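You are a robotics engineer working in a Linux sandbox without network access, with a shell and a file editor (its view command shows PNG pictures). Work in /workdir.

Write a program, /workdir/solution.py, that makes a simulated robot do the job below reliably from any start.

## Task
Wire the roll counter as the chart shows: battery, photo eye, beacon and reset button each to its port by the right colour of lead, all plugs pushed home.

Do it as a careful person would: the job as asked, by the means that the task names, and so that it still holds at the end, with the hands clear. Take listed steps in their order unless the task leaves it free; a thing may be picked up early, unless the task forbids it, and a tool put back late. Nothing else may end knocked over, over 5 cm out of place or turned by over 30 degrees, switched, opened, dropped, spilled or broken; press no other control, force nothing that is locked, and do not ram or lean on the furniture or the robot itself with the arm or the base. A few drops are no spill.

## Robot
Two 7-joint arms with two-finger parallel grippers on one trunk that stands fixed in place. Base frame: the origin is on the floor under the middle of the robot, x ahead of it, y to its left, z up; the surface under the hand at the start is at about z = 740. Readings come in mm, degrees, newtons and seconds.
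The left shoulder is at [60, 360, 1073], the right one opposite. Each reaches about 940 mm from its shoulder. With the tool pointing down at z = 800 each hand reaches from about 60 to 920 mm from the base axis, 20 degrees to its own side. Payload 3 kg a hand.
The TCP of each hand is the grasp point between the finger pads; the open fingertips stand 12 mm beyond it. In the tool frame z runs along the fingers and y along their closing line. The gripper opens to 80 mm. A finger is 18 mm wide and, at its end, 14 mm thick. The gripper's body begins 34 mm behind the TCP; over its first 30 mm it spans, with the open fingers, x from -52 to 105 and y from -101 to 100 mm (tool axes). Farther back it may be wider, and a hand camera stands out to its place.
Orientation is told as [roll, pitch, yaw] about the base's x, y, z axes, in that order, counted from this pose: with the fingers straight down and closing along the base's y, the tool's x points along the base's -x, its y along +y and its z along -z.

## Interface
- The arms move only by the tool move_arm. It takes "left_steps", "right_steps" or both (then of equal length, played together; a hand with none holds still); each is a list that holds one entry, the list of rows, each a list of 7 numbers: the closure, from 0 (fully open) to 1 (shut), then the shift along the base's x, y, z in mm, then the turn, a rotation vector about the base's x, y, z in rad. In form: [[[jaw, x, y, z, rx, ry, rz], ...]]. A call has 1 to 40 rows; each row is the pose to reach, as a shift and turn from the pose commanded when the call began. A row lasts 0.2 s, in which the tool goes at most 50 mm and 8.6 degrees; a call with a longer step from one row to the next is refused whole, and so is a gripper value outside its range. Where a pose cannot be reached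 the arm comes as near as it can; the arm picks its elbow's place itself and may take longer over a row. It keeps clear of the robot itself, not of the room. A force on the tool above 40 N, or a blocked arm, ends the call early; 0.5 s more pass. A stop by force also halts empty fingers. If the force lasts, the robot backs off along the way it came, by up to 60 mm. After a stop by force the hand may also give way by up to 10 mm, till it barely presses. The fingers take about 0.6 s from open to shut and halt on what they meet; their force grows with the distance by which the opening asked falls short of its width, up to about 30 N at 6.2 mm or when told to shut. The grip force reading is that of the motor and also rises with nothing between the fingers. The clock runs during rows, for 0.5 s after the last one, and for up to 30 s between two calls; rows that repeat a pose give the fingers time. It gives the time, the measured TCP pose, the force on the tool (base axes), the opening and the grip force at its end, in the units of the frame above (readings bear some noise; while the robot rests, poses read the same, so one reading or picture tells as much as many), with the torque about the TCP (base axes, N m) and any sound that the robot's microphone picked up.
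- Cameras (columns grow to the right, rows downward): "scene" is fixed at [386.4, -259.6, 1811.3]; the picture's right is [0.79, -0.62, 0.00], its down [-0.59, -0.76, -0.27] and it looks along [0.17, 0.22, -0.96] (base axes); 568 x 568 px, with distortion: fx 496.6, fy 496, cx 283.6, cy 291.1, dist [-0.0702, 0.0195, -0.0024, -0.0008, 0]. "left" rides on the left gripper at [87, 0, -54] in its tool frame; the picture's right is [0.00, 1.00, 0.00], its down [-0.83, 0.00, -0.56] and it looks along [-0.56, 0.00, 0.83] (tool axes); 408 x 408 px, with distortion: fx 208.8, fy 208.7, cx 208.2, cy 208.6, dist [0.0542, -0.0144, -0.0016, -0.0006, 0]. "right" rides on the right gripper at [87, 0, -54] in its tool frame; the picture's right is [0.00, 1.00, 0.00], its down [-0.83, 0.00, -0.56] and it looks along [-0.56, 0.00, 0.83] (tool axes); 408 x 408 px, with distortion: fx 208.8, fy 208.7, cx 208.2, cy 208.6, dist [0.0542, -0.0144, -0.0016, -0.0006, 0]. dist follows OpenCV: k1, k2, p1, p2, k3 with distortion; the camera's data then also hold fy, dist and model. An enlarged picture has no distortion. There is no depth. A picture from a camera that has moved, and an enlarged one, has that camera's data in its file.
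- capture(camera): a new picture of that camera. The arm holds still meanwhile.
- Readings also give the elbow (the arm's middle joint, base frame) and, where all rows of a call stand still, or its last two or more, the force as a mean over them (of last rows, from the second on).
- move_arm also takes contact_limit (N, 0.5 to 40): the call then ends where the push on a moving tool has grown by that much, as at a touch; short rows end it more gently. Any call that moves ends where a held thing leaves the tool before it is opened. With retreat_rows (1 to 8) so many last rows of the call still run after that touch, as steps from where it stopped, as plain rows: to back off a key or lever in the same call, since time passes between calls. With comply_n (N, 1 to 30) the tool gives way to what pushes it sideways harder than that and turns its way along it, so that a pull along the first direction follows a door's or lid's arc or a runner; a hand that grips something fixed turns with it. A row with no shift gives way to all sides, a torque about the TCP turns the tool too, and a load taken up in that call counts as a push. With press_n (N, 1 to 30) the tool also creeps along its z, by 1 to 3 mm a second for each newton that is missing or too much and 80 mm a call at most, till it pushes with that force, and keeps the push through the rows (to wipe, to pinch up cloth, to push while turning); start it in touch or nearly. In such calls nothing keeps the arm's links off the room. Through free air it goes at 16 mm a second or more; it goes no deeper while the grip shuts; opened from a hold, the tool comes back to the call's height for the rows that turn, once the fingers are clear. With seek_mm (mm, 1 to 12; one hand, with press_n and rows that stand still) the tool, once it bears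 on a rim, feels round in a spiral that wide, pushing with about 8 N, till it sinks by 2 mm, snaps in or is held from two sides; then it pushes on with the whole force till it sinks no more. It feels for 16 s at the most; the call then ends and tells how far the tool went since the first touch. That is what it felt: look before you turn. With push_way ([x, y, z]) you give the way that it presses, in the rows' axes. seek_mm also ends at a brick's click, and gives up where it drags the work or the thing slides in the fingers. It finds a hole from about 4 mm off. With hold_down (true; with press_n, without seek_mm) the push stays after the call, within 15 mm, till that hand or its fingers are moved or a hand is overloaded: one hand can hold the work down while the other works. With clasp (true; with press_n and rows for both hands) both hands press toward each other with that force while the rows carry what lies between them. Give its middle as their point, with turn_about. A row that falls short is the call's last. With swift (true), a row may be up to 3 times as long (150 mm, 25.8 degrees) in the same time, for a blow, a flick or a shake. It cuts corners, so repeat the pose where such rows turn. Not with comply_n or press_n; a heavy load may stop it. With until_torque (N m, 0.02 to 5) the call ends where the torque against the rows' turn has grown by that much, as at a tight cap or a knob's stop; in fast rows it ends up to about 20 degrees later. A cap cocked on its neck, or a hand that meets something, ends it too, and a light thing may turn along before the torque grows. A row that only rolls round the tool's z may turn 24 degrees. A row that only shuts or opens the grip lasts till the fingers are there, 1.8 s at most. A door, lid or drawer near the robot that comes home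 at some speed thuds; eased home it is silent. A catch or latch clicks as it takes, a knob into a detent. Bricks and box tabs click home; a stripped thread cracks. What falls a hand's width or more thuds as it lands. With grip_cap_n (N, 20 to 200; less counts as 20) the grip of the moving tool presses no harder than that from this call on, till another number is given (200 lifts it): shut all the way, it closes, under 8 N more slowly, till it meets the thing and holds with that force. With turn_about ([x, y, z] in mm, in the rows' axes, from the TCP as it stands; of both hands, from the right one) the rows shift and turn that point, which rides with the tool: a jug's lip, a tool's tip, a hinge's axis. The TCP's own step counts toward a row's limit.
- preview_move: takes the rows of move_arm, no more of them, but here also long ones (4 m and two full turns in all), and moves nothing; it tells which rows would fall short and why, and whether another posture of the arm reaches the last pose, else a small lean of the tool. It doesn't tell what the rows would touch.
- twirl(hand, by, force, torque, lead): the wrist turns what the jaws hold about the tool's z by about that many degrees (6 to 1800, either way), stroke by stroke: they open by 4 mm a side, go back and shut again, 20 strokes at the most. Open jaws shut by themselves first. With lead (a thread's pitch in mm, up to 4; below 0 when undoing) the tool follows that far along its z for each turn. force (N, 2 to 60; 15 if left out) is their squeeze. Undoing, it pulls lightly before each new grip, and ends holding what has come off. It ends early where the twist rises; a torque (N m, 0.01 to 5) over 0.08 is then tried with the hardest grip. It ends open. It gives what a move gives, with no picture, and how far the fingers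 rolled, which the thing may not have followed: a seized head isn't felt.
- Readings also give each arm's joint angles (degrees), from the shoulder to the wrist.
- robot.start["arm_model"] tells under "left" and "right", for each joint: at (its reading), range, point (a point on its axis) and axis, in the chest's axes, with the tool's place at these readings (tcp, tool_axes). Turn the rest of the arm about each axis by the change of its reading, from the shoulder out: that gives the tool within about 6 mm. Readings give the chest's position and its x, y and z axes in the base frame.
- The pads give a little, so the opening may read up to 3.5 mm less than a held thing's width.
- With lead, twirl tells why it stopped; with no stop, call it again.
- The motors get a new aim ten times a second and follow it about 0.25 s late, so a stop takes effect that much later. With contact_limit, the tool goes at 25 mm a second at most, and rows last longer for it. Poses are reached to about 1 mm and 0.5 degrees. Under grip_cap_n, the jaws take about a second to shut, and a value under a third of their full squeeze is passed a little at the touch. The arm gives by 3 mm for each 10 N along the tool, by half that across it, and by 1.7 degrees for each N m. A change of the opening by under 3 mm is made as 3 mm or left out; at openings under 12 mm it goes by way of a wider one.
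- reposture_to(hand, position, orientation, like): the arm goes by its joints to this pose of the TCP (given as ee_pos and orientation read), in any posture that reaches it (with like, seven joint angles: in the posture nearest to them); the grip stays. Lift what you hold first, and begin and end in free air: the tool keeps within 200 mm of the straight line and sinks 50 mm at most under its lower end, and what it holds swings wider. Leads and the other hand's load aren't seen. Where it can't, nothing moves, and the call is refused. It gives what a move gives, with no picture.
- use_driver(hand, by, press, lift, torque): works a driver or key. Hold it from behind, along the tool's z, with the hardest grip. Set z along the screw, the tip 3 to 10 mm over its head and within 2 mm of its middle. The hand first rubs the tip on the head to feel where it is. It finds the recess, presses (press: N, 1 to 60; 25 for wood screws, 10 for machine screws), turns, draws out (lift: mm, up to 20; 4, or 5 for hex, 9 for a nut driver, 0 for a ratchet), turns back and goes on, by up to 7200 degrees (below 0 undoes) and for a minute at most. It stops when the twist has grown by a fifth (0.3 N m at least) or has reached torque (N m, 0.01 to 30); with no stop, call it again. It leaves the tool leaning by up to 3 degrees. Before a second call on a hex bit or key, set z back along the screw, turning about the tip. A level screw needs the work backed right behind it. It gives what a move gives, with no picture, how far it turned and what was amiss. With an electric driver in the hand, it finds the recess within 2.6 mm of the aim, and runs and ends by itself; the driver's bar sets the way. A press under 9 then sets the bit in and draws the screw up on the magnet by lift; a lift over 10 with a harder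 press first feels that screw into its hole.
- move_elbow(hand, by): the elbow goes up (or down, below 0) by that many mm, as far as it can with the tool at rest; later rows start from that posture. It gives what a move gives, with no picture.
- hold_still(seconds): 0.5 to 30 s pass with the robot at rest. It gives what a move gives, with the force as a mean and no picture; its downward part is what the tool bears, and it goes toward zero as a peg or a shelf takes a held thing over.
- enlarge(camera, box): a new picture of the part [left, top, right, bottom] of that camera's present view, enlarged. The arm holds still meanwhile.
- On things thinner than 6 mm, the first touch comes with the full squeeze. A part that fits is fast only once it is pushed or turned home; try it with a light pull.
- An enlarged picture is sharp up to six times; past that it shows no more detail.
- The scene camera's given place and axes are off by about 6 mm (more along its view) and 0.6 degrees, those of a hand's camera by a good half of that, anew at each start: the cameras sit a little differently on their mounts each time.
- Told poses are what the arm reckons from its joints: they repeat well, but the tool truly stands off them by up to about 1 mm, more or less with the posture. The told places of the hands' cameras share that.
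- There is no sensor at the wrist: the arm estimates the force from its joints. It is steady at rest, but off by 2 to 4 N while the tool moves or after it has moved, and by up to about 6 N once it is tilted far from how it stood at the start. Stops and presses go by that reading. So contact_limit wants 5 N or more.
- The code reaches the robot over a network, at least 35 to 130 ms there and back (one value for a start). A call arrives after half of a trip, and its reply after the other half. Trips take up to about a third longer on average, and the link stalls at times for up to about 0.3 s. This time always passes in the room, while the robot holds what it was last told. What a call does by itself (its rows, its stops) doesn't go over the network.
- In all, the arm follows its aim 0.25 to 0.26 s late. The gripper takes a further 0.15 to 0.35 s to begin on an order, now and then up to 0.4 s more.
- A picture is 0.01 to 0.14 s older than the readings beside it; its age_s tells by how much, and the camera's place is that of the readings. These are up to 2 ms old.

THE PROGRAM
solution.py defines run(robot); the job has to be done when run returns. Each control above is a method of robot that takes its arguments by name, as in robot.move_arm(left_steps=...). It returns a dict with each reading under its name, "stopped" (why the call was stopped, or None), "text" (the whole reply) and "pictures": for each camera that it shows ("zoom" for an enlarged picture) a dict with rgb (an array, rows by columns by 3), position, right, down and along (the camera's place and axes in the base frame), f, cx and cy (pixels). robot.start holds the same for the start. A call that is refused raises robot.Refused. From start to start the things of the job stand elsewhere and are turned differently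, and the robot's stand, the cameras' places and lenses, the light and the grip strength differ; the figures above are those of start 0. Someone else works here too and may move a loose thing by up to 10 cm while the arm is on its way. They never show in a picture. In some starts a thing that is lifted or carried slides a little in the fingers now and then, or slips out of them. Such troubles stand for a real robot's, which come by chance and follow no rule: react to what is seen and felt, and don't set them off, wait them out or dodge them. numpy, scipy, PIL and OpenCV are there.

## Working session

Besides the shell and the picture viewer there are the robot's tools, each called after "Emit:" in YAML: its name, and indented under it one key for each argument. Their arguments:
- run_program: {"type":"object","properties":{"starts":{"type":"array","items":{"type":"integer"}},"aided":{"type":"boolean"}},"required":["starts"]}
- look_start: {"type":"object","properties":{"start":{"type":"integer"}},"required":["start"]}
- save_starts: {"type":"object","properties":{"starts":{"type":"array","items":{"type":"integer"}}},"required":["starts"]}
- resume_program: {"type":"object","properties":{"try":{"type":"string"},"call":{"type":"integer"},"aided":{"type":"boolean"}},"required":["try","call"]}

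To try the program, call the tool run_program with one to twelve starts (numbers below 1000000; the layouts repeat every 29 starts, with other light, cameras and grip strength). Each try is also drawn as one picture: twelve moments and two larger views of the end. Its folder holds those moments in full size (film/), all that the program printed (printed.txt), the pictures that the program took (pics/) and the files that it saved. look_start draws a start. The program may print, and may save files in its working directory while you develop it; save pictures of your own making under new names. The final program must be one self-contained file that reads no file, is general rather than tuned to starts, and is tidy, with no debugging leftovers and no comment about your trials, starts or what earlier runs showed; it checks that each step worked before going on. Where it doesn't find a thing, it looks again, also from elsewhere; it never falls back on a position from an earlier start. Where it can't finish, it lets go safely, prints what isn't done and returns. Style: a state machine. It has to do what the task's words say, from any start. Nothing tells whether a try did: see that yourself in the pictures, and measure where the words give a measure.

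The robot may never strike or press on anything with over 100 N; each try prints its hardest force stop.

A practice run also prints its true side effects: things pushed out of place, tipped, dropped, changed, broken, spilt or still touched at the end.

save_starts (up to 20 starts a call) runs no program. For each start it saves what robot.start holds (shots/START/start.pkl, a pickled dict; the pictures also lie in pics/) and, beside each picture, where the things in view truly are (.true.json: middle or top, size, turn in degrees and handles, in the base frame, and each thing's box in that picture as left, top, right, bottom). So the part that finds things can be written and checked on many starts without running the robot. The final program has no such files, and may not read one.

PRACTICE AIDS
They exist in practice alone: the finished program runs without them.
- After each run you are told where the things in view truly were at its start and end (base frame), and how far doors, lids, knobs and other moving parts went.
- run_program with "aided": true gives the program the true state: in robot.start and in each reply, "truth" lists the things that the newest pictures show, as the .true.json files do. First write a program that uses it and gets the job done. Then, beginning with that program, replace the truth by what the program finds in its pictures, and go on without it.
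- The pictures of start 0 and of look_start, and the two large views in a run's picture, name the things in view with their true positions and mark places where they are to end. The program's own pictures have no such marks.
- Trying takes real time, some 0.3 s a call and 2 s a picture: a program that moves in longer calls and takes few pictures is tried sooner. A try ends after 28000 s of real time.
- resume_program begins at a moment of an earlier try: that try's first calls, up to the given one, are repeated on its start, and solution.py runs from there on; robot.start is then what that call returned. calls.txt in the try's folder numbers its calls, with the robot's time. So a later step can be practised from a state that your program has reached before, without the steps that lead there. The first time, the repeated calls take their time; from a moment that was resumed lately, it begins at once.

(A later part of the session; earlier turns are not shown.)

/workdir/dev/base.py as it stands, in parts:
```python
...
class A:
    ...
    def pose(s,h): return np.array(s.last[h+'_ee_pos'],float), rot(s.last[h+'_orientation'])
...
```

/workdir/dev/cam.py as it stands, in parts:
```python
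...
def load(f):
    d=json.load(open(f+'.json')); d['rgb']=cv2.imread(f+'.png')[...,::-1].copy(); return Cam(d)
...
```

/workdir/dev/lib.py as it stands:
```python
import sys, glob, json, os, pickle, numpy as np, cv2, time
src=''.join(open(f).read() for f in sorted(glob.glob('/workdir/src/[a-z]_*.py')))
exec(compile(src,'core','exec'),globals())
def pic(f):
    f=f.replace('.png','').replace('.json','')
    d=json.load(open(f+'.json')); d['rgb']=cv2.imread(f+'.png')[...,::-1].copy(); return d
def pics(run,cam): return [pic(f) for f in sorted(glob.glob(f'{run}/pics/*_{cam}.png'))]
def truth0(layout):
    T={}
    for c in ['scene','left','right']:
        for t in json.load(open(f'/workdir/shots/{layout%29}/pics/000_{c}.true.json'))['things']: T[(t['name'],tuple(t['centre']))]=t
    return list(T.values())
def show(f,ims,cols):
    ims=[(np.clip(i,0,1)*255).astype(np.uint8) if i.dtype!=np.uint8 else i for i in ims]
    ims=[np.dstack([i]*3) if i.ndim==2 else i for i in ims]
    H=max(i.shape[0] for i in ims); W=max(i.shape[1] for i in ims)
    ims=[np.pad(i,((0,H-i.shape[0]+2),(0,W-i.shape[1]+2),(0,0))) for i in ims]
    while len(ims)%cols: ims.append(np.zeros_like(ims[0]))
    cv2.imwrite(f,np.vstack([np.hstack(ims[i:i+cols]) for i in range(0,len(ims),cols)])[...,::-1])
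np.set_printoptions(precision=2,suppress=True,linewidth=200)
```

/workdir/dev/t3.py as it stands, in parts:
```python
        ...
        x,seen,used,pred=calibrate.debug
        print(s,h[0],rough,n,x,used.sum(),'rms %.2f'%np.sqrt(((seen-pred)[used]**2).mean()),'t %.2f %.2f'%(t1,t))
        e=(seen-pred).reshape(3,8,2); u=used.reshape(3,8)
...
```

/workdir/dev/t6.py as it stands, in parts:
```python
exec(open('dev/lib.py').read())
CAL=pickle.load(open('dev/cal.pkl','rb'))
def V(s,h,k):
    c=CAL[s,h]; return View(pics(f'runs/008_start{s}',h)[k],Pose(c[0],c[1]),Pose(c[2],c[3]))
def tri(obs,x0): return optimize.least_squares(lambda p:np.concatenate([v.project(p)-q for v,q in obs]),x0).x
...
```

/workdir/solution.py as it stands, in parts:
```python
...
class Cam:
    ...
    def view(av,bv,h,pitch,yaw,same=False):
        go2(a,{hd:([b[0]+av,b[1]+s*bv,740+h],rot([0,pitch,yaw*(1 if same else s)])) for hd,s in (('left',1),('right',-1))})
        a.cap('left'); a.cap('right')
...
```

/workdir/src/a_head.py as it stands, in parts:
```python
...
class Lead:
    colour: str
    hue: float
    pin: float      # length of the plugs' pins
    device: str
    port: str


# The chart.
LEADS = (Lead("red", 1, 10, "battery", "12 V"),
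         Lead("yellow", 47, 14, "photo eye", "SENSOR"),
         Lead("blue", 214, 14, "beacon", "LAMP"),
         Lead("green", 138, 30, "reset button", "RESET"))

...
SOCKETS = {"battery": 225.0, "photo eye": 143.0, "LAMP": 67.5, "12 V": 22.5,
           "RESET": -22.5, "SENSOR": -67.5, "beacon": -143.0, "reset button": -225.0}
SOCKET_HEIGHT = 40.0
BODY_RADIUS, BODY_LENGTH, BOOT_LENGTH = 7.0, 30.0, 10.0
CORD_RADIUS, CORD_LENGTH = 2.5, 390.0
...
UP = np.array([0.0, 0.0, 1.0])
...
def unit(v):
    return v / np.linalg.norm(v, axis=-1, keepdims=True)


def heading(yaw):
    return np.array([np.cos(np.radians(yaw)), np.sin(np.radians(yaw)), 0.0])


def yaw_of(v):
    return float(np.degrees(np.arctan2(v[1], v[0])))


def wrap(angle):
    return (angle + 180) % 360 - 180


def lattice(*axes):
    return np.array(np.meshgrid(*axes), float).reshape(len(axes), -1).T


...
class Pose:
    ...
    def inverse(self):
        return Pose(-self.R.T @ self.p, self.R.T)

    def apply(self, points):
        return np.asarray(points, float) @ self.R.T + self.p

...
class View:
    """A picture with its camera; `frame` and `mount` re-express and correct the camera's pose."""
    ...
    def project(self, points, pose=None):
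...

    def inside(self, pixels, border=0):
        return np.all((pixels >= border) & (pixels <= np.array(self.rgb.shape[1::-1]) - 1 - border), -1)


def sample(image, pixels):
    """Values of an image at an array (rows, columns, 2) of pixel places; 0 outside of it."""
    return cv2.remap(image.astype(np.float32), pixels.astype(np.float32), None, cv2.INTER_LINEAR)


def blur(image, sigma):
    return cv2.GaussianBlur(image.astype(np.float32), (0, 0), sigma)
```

View /workdir/view/m1.png

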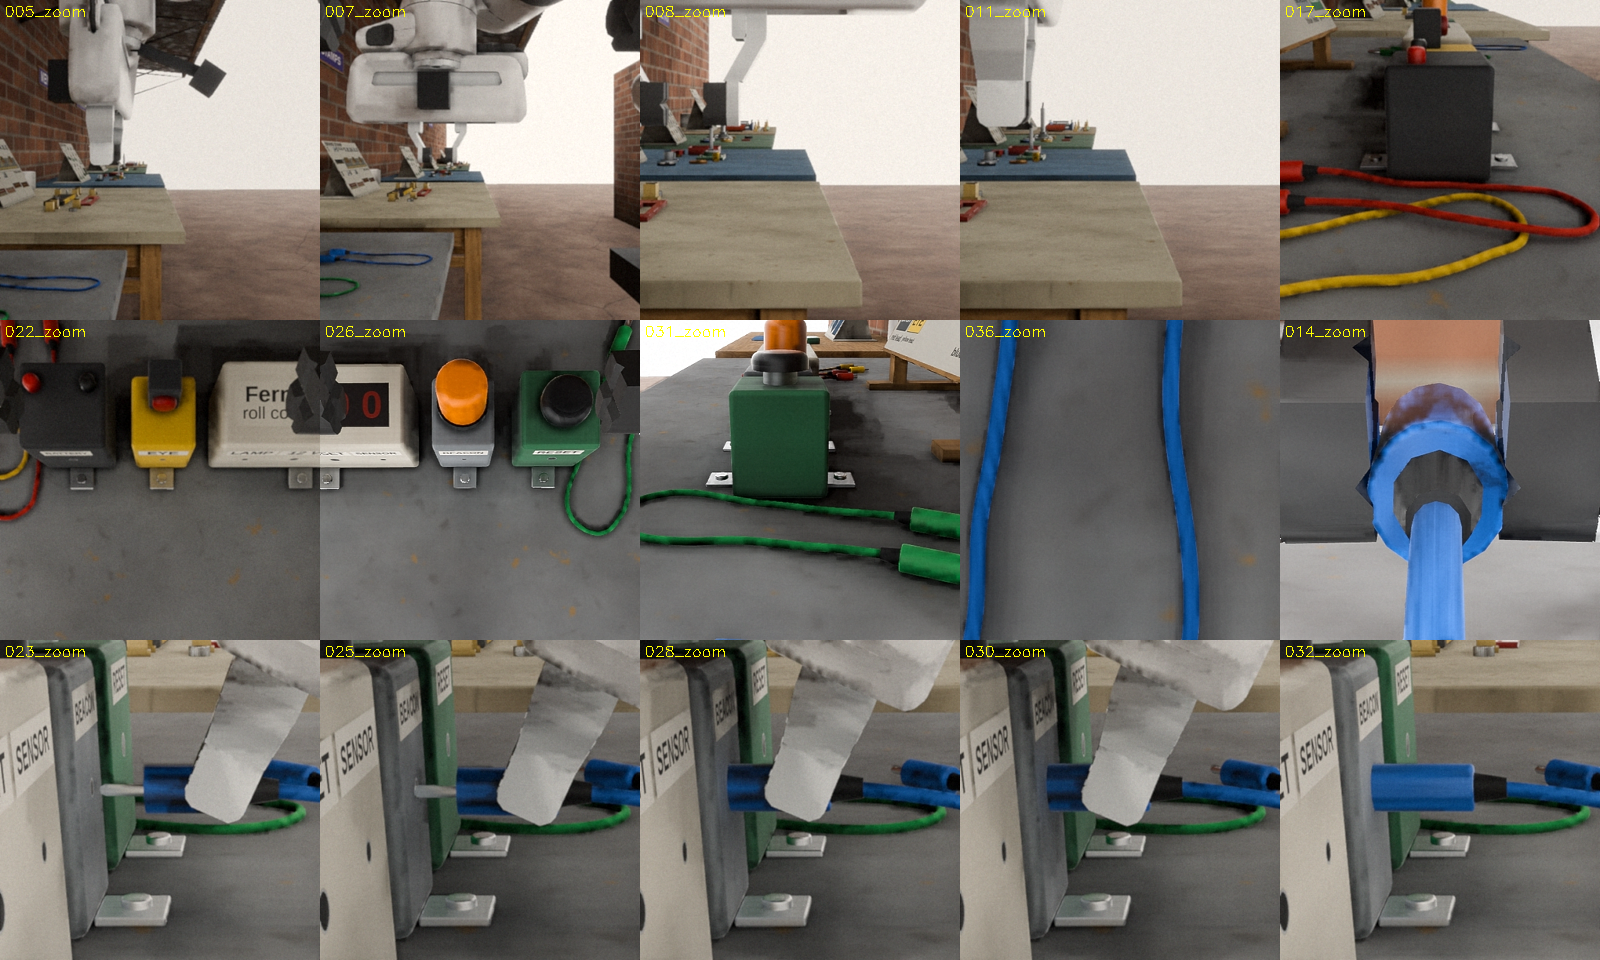

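```bash
cd /workdir
cat > src/c_room.py <<'EOF'


# ---------------------------------------------------------------- what is in the hand's way

# Solids in the row's frame, each as its lowest and its highest corner.
BOXES = np.array([
    [[0, 190, 0], [70, 260, 76]], [[44, 197, 0], [66, 253, 90]],            # battery, terminals
    [[0, 118, 0], [60, 168, 76]], [[20, 131, 0], [57, 155, 114]],           # photo eye, head
    [[0, -95, 0], [70, 95, 76]],                                            # counter
    [[0, -168, 0], [60, -118, 76]], [[13, -163, 0], [53, -123, 122]],       # beacon, lamp
    [[0, -257, 0], [64, -193, 76]], [[11, -246, 0], [53, -204, 102]],       # reset box, button
    [[-19, 215, 0], [89, 235, 5]], [[-19, 133, 0], [79, 153, 5]], [[-19, -10, 0], [89, 10, 5]],
    [[-19, -153, 0], [79, -133, 5]], [[-19, -235, 0], [83, -215, 5]],       # screw tabs
    [[160, -205, 0], [400, 205, 50]], [[190, -222, 45], [400, 222, 120]],   # chart on its feet
    [[222, -222, 45], [400, 222, 200]], [[260, -222, 45], [400, 222, 345]]], float)
TABLE_FRONT, TABLE_BACK, TABLE_SIDE = -200.0, 420.0, 640.0


def plug_box(socket):
    """The room that a plug takes up in a socket."""
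    middle = np.array([0, SOCKETS[socket], SOCKET_HEIGHT])
    return middle + [[-BODY_LENGTH - BOOT_LENGTH, -BODY_RADIUS, -BODY_RADIUS], [0, BODY_RADIUS, BODY_RADIUS]]


def hand_points(opening):
    """Points on the gripper's outside, in the tool's frame."""
    across = np.linspace(-102, 102, 18)
    fingers = np.r_[lattice([-9, 9], opening / 2 + np.array([0, 14]), [12, -6]),
                    lattice([-11, 11], [opening / 2 + 27], [-20, -34])]
    return np.r_[fingers, fingers * [1, -1, 1],
                 lattice([-24, 0, 24], across, [-34]), lattice([-28, 28], across, [-55, -78, -100]),
                 lattice([-52], [-18, 0, 18], [-44, -64, -84]),
                 lattice([77], [-15, 15], [-62]), lattice([95], [-15, 15], [-49]), lattice([111], [-15, 15], [-72]),
                 lattice([-55, 55], [-55, 0, 55], [-130, -180, -230])]


def clearance(poses, opening, solids):
    """The least gap between the gripper, at any of these poses, and the solids."""
    shape = hand_points(opening)
    points = np.concatenate([pose.apply(shape) for pose in poses])[:, None]
    outside = np.maximum(np.maximum(solids[:, 0] - points, points - solids[:, 1]), 0)
    return float(np.sqrt((outside ** 2).sum(2).min()))


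def on_table(points, margin=0.0):
    x, y = points[..., 0], points[..., 1]
    return (x > TABLE_FRONT + margin) & (x < TABLE_BACK - margin) & (abs(y) < TABLE_SIDE - margin)
EOF
cat > src/d_leads.py <<'EOF'


# ---------------------------------------------------------------- the leads

@dataclass(frozen=True)
class Plug:
    centre: np.ndarray      # of its body
    axis: np.ndarray        # towards its pin

    def point(self, ahead):
        return self.centre + np.multiply.outer(ahead, self.axis)

    @property
    def yaw(self):
        return yaw_of(self.axis)


def ramp(value, zero, one):
    return np.clip((value - zero) / (one - zero), 0, 1)


class Sight:
    """What a picture shows of the leads: for each a map of its colour, with the solids masked out."""

    def __init__(self, view, solids):
        self.view = view
        rays, eye = view.rays(), view.pose.p
        self.free = rays[..., 2] < -0.15
        for low, high in solids:
            a, b = (low - 1.5 - eye) / rays, (high + 1.5 - eye) / rays
            self.free &= np.maximum(np.minimum(a, b).max(2), 0) > np.maximum(a, b).min(2)
        self.ground = eye + rays * ((CORD_RADIUS - eye[2]) / np.minimum(rays[..., 2:], -0.15))
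        table = self.free & on_table(self.ground)
        rgb = blur(view.rgb, 0.6)
        rgb /= np.median(rgb[table] if table.sum() > 500 else rgb.reshape(-1, 3), 0) + 1e-3
        self.hue, self.saturation, self.value = cv2.split(cv2.cvtColor(rgb, cv2.COLOR_RGB2HSV))
        self.colours = {lead: self.colour_map(lead) * self.free for lead in LEADS}

    def colour_map(self, lead):
        return (ramp(abs(wrap(self.hue - lead.hue)), lead.hue_range + 5, lead.hue_range)
                * ramp(self.saturation, 0.18, 0.5) * ramp(self.value, 0.12, 0.3))

    def at(self, image, points):
        pixels = self.view.project(points)
        return sample(image, pixels.reshape(-1, pixels.shape[-2], 2)).reshape(pixels.shape[:-1])

    def from_above(self, lead, height, step=2.0):
        """The colour map redrawn on a level plane: the grid's points and the values there."""
        x, y = np.meshgrid(np.arange(TABLE_FRONT - 90, 300, step), np.arange(-TABLE_SIDE, TABLE_SIDE, step))
        grid = np.dstack([x, y, np.full_like(x, height)])
        near = np.linalg.norm(grid - self.view.pose.p, axis=2) < 620
        return grid, self.at(self.colours[lead], grid) * near

    def cord_points(self, lead):
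        """Points along the middle of a lead's cord, taken to lie on the table."""
        grid, colour = self.from_above(lead, CORD_RADIUS)
        labels, _ = ndimage.label(colour > 0.4, np.ones((3, 3)))
        colour = blur(colour * (np.bincount(labels.ravel())[labels] >= 12) * (labels > 0), 1.0)
        return grid[(colour > 0.25) & (colour > 0.8 * cv2.dilate(colour, np.ones((3, 3))))]

    def plug_scores(self, lead, centres, axes):
        """How well plugs at these places fit: a thick coloured body, a dark boot, then the cord."""
        sides = unit(np.cross(axes, centres - self.view.pose.p))

        def read(image, ahead, aside):
            s, t = lattice(ahead, aside).T[..., None]
            return self.at(image, centres[:, None] + s * axes[:, None] + t * sides[:, None])

        colour = self.colours[lead]
        body = read(colour, [-11, -5, 0, 5, 11], [-4.5, 0, 4.5]).mean(1)
        beside = read(colour, [-10, 0, 10], [-11, 11]).mean(1)
        ahead = read(colour, [27], [-4.5, 0, 4.5]).mean(1)
        boot = read(colour, [-23], [-4.5, 0, 4.5]).mean(1)
        dark = read(ramp(self.value, 0.8, 0.35), [-20, -22], [-1.5, 1.5]).mean(1)
        cord = read(colour, [-32, -39], [-3, 0, 3]).max(1)
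        return body * (0.55 + 0.25 * cord + 0.2 * dark) - 0.6 * beside - 0.25 * (ahead + boot)

    def plugs(self, lead):
        """The plugs of a lead that lie in view."""
        grid, colour = self.from_above(lead, BODY_RADIUS)
        thick = cv2.blur(colour, (5, 5))
        spots = grid[thick > max(0.62, np.sort(thick.ravel())[-600])]
        if len(spots) == 0:
            return []
        axes = np.tile([heading(yaw) for yaw in range(0, 360, 10)], (len(spots), 1))
        centres = np.repeat(spots, 36, 0)
        scores = self.plug_scores(lead, centres, axes)
        found = []
        while scores.max() > 0.45 and len(found) < 2:
            i = scores.argmax()
            plug = self.fit_plug(lead, Plug(centres[i], axes[i]))
            scores[np.linalg.norm(centres - centres[i], axis=1) < 13] = 0
            if plug and all(np.linalg.norm(plug.centre - other.centre) > 12 for other in found):
                found.append(plug)
        return found

    def outline(self, plug):
        """Points on the edge of a plug's coloured body as seen from here, and the ways outwards."""
        ray = unit(plug.centre - self.view.pose.p)
        side = unit(np.cross(plug.axis, ray))
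        top = np.cross(plug.axis, side)
        from_behind = plug.axis @ ray > 0
        half, edge = BODY_LENGTH / 2, []
        for sign in (-1, 1):
            edge += [(plug.point(s) + sign * BODY_RADIUS * side, sign * side) for s in np.linspace(-12, 12, 7)]
        for angle in np.radians([55, 72, 90, 108, 125]):
            across, up = np.cos(angle) * side, np.sin(angle) * top
            edge.append((plug.point(half) + BODY_RADIUS * (across + (up if from_behind else -up)), plug.axis))
            edge.append((plug.point(-half) + (BOOT_RADIUS if from_behind else BODY_RADIUS) * (across + up), -plug.axis))
        return np.array(edge).transpose(1, 0, 2)

    def fit_plug(self, lead, plug):
        """Moves a plug at its height till its outline lies on the colour's edges; None if it won't."""
        def placed(x):
            return Plug(np.array([x[0], x[1], plug.centre[2]]), heading(x[2]))

        def residuals(x, edges, ways, used):
            points = self.view.project(self.outline(placed(x))[0])
            return np.r_[(((edges - points) * ways).sum(1) / (ways ** 2).sum(1) - x[3])[used], 0.5 * x[3]]

        x = np.r_[plug.centre[:2], plug.yaw, 0.0]
        for reach in (6.0, 4.0, 3.0):
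            points, outwards = self.outline(placed(x))
            steps = np.linspace(-reach, reach, 25)
            profile = self.at(self.colours[lead], points[:, None] + steps[:, None] * outwards[:, None])
            inner, outer = profile[:, :4].mean(1), profile[:, -3:].mean(1)
            used = inner - outer > 0.4
            if used[:14].sum() < 6 or used[14:].sum() < 3:
                return None
            share = np.clip((profile - outer[:, None]) / np.maximum(inner - outer, 0.4)[:, None], 0, 1).mean(1)
            edges = self.view.project(points + (2 * share[:, None] - 1) * reach * outwards)
            ways = self.view.project(points + outwards) - self.view.project(points)
            x = optimize.least_squares(residuals, x, loss="soft_l1", f_scale=0.5, args=(edges, ways, used)).x
        return placed(x)
EOF
python3 - <<'EOF'
import re
p='/workdir/src/a_head.py'; s=open(p).read()
s=s.replace("""    hue: float
    pin: float      # length of the plugs' pins""","""    hue: float
    hue_range: float
    pin: float      # length of the plugs' pins""")
s=s.replace('Lead("red", 1, 10,','Lead("red", 2, 9, 10,').replace('Lead("yellow", 47, 14,','Lead("yellow", 47, 9, 14,').replace('Lead("blue", 214, 14,','Lead("blue", 211, 18, 14,').replace('Lead("green", 138, 30,','Lead("green", 139, 22, 30,')
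s=s.replace("BODY_RADIUS, BODY_LENGTH, BOOT_LENGTH = 7.0, 30.0, 10.0","BODY_RADIUS, BODY_LENGTH, BOOT_RADIUS, BOOT_LENGTH = 7.0, 30.0, 5.0, 10.0")
s=s.replace("""    def inside(self, pixels""","""    def rays(self):
        \"\"\"The way that each pixel looks.\"\"\"
        rows, columns = self.rgb.shape[:2]
        level = (lattice(np.arange(columns), np.arange(rows)) - self.centre) / self.focal
        level = cv2.undistortPoints(level[:, None], np.eye(3), self.dist).reshape(rows, columns, 2)
        return (unit(np.dstack([level, np.ones((rows, columns))])) @ self.pose.R.T + 1e-9).astype(np.float32)

    def inside(self, pixels""")
open(p,'w').write(s)
EOF
cat > dev/t7.py <<'EOF'
exec(open('dev/lib.py').read())
CAL=pickle.load(open('dev/cal.pkl','rb'))
def V(s,h,k):
    c=CAL[s,h]; return View(pics(f'runs/008_start{s}',h)[k],Pose(c[0],c[1]),Pose(c[2],c[3]))
E=[]; ims=[]
for s in range(29,41):
  for h,leads in (('left',LEADS[:2]),('right',LEADS[2:])):
    c=CAL[s,h]; F=Pose(c[0],c[1]).inverse()
    for k in (4,5):
        t=time.time(); v=V(s,h,k); S=Sight(v,BOXES); t1=time.time()-t
        im=cv2.resize((v.rgb*255*(0.6+0.4*S.free[...,None])).astype(np.uint8),None,fx=2,fy=2)
        for L in leads:
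            t=time.time(); P=S.plugs(L); t2=time.time()-t
            T=[(F.apply(np.array(t['centre'])+heading(t['yaw']+90)*(5-L.pin/2)),t['yaw']+90) for t in truth0(s) if t['name']==L.colour+' plug']
            out=[]
            for tc,ty in T:
                vis=v.inside(v.project(tc),5)
                d=[np.linalg.norm(p.centre[:2]-tc[:2]) for p in P]
                if d and min(d)<15:
                    p=P[int(np.argmin(d))]; e=p.centre-tc; u=heading(ty)
                    out.append('[%.1f %.1f %.0f z%.0f s%.2f]'%(e@u,e@np.cross(UP,u),wrap(p.yaw-ty),tc[2],S.plug_scores(L,p.centre[None],p.axis[None])[0])); E.append([e@u,e@np.cross(UP,u),wrap(p.yaw-ty)])
                else: out.append('MISS(%d,%d)%s'%(tc[0],tc[1],'' if vis else 'out'))
            fp=[p.centre for p in P if min(np.linalg.norm(p.centre[:2]-tc[:2]) for tc,_ in T)>=15]
            if fp or any('MISS' in o and 'out' not in o for o in out): print(s,h,k,L.colour,*out,'FP' if fp else '',*fp,'%.2f %.2f'%(t1,t2))
            for q in v.project(S.cord_points(L)): cv2.circle(im,tuple(int(x) for x in q*2+.5),0,(255,255,255),-1)
            for p in P:
                a,b=v.project(p.point(np.array([-15,15])))*2+.5; cv2.arrowedLine(im,tuple(map(int,a)),tuple(map(int,b)),(255,0,255),1)
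        im=im[::-1,::-1].copy(); cv2.putText(im,f'{s} {h} {k}',(5,20),0,.7,(255,255,0),2); ims.append(im)
E=np.array(E); print(len(E),E.mean(0),E.std(0),abs(E).max(0))
pickle.dump(ims,open('/tmp/ims.pkl','wb'))
EOF
time python3 dev/t7.py
```

```text
29 left 4 red MISS(138,299) MISS(142,255) FP [-31.54 324.67   7.  ] 0.40 0.22
30 left 4 red MISS(134,291) [4.8 3.7 -21 z7 s0.63]  0.36 0.13
30 right 4 blue [-1.5 -2.5 0 z7 s0.63] MISS(87,-436)  0.35 0.17
33 left 4 yellow MISS(162,360) [-13.9 1.7 -21 z7 s0.41]  0.37 0.17
33 left 5 yellow [-0.2 1.8 -1 z7 s0.83] MISS(179,320) FP [141.37 309.82   7.  ] 0.36 0.18
35 left 4 red [0.6 1.5 5 z7 s0.65] MISS(223,249) FP [182.94 234.08   7.  ] 0.36 0.18
35 left 4 yellow MISS(114,468) MISS(136,431)  0.36 0.15
35 left 5 yellow [0.8 -0.2 -0 z7 s0.85] MISS(136,431)  0.37 0.24
36 left 4 red [-0.8 -2.4 3 z6 s0.60] MISS(172,241)  0.37 0.16
37 right 4 blue MISS(107,-426) [1.4 2.4 1 z7 s0.75]  0.37 0.16
38 left 4 yellow MISS(196,433) MISS(203,390)  0.36 0.15
178 [-0.66  0.12  0.54] [ 1.73  1.37 23.61] [ 13.93   8.69 178.98]
real	0m33.251s
user	0m31.610s
sys	0m2.009s
```

```bash
cd /workdir; python3 - <<'EOF'
exec(open('dev/lib.py').read())
ims=pickle.load(open('/tmp/ims.pkl','rb'))
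idx=lambda s,h,k:(s-29)*4+(2 if h=='right' else 0)+(k-4)
sel=[(29,'left',4),(30,'right',4),(33,'left',5),(35,'left',5),(35,'left',4),(37,'right',4)]
show('view/m1.png',[ims[idx(*x)][60:640,:] if 0 else cv2.resize(ims[idx(*x)][:700,50:750],(600,600)) for x in sel],3)
EOF
```

```text
(no output)
```

View /workdir/view/m1.png

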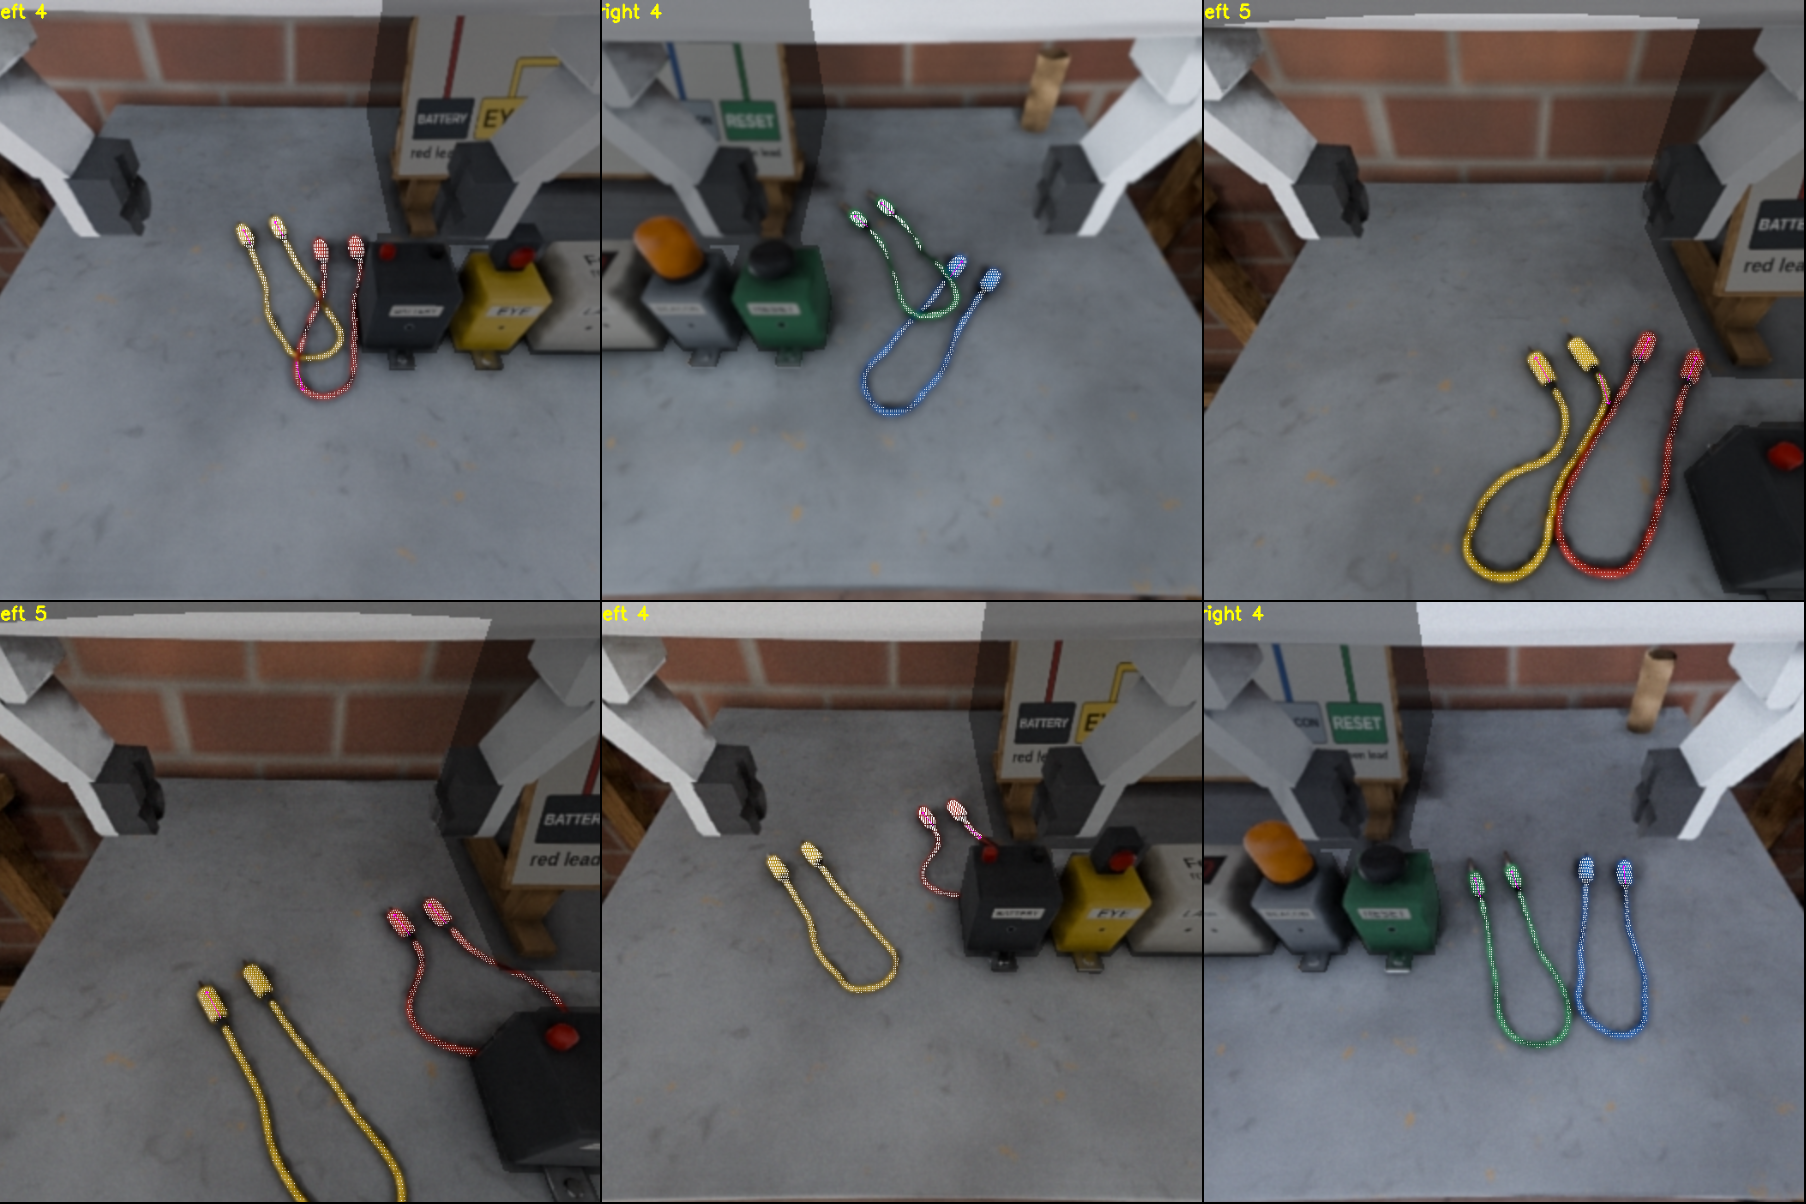

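```bash
cd /workdir; python3 - <<'EOF'
p='/workdir/src/d_leads.py'; s=open(p).read()
a=s.index("    def colour_map"); b=s.index("    def at(")
s=s[:a]+'''    def colour_map(self, lead):
        """1 on the lead's colour, 0 off it, and a half on its edges."""
        chroma = self.saturation * self.value * ramp(abs(wrap(self.hue - lead.hue)), lead.hue_range + 6, lead.hue_range)
        near = np.ones((5, 5))
        vivid = cv2.dilate(ramp(self.saturation, 0.25, 0.42) * ramp(chroma, 0.1, 0.2), near)
        return ramp(chroma / (cv2.dilate(chroma, near) + 1e-3), 0.25, 0.75) * vivid

'''+s[b:]
open(p,'w').write(s)
EOF
time python3 dev/t7.py
```

```text
30 left 4 red [2.4 -1.6 2 z7 s0.83] MISS(142,247)  0.38 0.13
34 right 4 blue MISS(168,-415) [-3.5 -0.3 2 z7 s0.77]  0.38 0.15
189 [-0.4   0.17  0.96] [ 1.21  1.08 22.58] [  3.6    2.77 179.78]
real	0m31.517s
user	0m30.555s
sys	0m1.350s
```

```bash
cd /workdir; sed -i "s/if fp or any('MISS' in o and 'out' not in o for o in out):/if fp or any('MISS' in o and 'out' not in o for o in out) or abs(np.array(E[-2:]))[:,2].max()>8:/" dev/t7.py; python3 dev/t7.py; python3 - <<'EOF'
exec(open('dev/lib.py').read())
CAL=pickle.load(open('dev/cal.pkl','rb'))
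def V(s,h,k):
    c=CAL[s,h]; return View(pics(f'runs/008_start{s}',h)[k],Pose(c[0],c[1]),Pose(c[2],c[3]))
ims=[]
for s,h,k in [(29,'left',4),(30,'right',4),(33,'left',5),(34,'right',4),(35,'left',5),(37,'right',5)]:
    S=Sight(V(s,h,k),BOXES)
    c=[S.colours[L] for L in LEADS]
    ims.append(cv2.resize(np.dstack([c[0]+c[1],c[1]+c[3],c[2]])[::-1,::-1]*.85+.15*S.view.rgb[::-1,::-1],(600,600)))
show('view/m1.png',ims,3)
EOF
```

```text
30 left 4 red [2.4 -1.6 2 z7 s0.83] MISS(142,247)  0.40 0.13
31 left 5 yellow [0.7 1.3 -179 z6 s0.63] [-0.2 1.2 0 z6 s0.99]  0.39 0.10
33 left 4 red [0.0 2.3 -3 z7 s0.72] [1.3 2.8 -10 z7 s0.58]  0.38 0.13
33 right 5 blue [0.6 -0.6 180 z7 s0.65] [1.2 -0.2 179 z7 s0.62]  0.39 0.10
34 right 4 blue MISS(168,-415) [-3.5 -0.3 2 z7 s0.77]  0.41 0.15
189 [-0.4   0.17  0.96] [ 1.21  1.08 22.58] [  3.6    2.77 179.78]
```

View /workdir/view/m1.png

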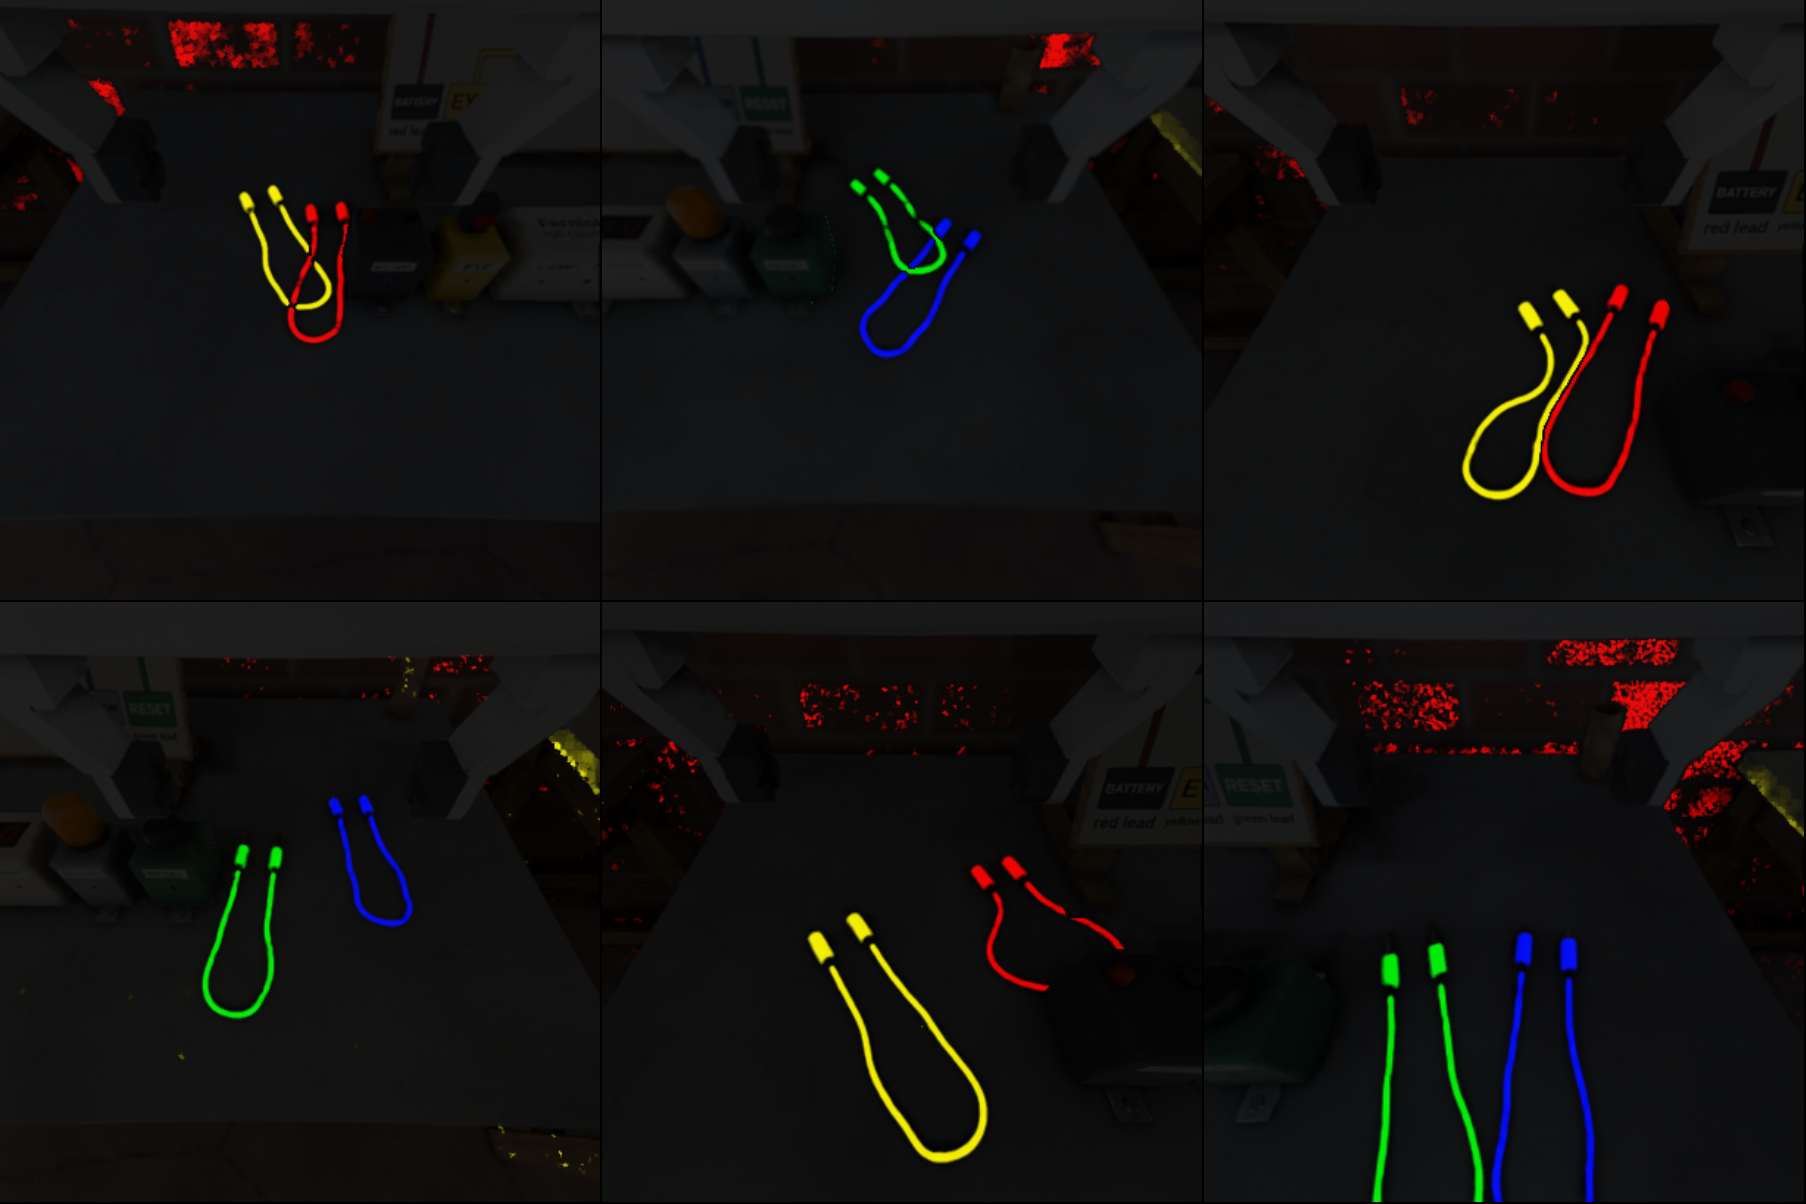

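```bash
cd /workdir; cat runs/006_start0/pics/013_right.json; echo; cat runs/006_start0/pics/014_zoom.json; echo; grep -n "enlarge" runs/006_start0/calls.txt | head -3; sed -n 1,12p runs/006_start0/calls.txt | cut -c1-220; grep -n -i "preview" -A3 runs/00[4-7]*/printed.txt | head -20 | cut -c1-300; grep -h -i "fall short\|in reach" runs/*/printed.txt | head -8 | cut -c1-600
```

```text
{"position": [626.5, -395.6, 826.7], "right": [0.0724, 0.9974, 0.004], "down": [0.5102, -0.0405, 0.8591], "along": [0.857, -0.0602, -0.5118], "f": 208.8, "cx": 208.2, "cy": 208.6, "fy": 208.7, "dist": [0.0542, -0.0144, -0.0016, -0.0006, 0], "model": "radial", "age_s": 0.036}
{"position": [626.6, -395.5, 826.7], "right": [0.0723, 0.9974, 0.0041], "down": [0.5099, -0.0405, 0.8592], "along": [0.8572, -0.0601, -0.5116], "f": 1256.0, "cx": 199.0, "cy": -251.8, "age_s": 0.052}
12:12 12.2 s enlarge
21:21 16.2 s enlarge
23:23 17.3 s enlarge
1 3.2 s move_arm
2 4.3 s move_arm
3 6.9 s move_arm
4 8.1 s move_arm
5 8.1 s capture
6 9.5 s move_arm
7 9.5 s capture
8 11.1 s move_arm
9 11.1 s capture
10 12.1 s move_arm
11 12.2 s capture
12 12.2 s enlarge
{'stopped': None, 'text': 'right hand would fall short: row 2, 3 (row 2: the arm is stretched; short by 97.0 mm and 0.0 degrees; no clear posture reaches the last pose from here)', 'right hand would fall short': 'row 2, 3 (row 2: the arm is stretched; short by 97.0 mm and 0.0 degrees; no clear posture reaches the last pose from here)', 'truth': [{'name': 'blue lead', 'centre': [572.0, -207.0, 752.0], 'corners': [[506.0, -214.0, 742.0], [627.0, -323.0, 747.0], [672.0, -143.0, 780.0], [524.0, -162.0, 747.0]], 'top_z': 780.0}, {'name': 'blue plug', 'centre': [697.0, -143.0, 780.0], 'size': [14.0,
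{'stopped': None, 'text': 'every row is in reach', 'every row is in reach': '', 'truth': [{'name': 'blue lead', 'centre': [572.0, -207.0, 752.0], 'corners': [[506.0, -214.0, 742.0], [627.0, -323.0, 747.0], [672.0, -143.0, 780.0], [524.0, -162.0, 747.0]], 'top_z': 780.0}, {'name': 'blue plug', 'centre': [697.0, -143.0, 780.0], 'size': [14.0, 14.0, 54.0], 'yaw': -90.0, 'tilt': 90, 'foot_top_z': [773.0, 787.0]}, {'name': 'blue plug', 'centre': [644.0, -341.0, 747.0], 'size': [14.0, 14.0, 54.0], 'yaw': -138.0, 'tilt': 90, 'foot_top_z': [740.0, 755.0]}, {'name': 'red lead', 'centre': [738.0, 289.0,
```

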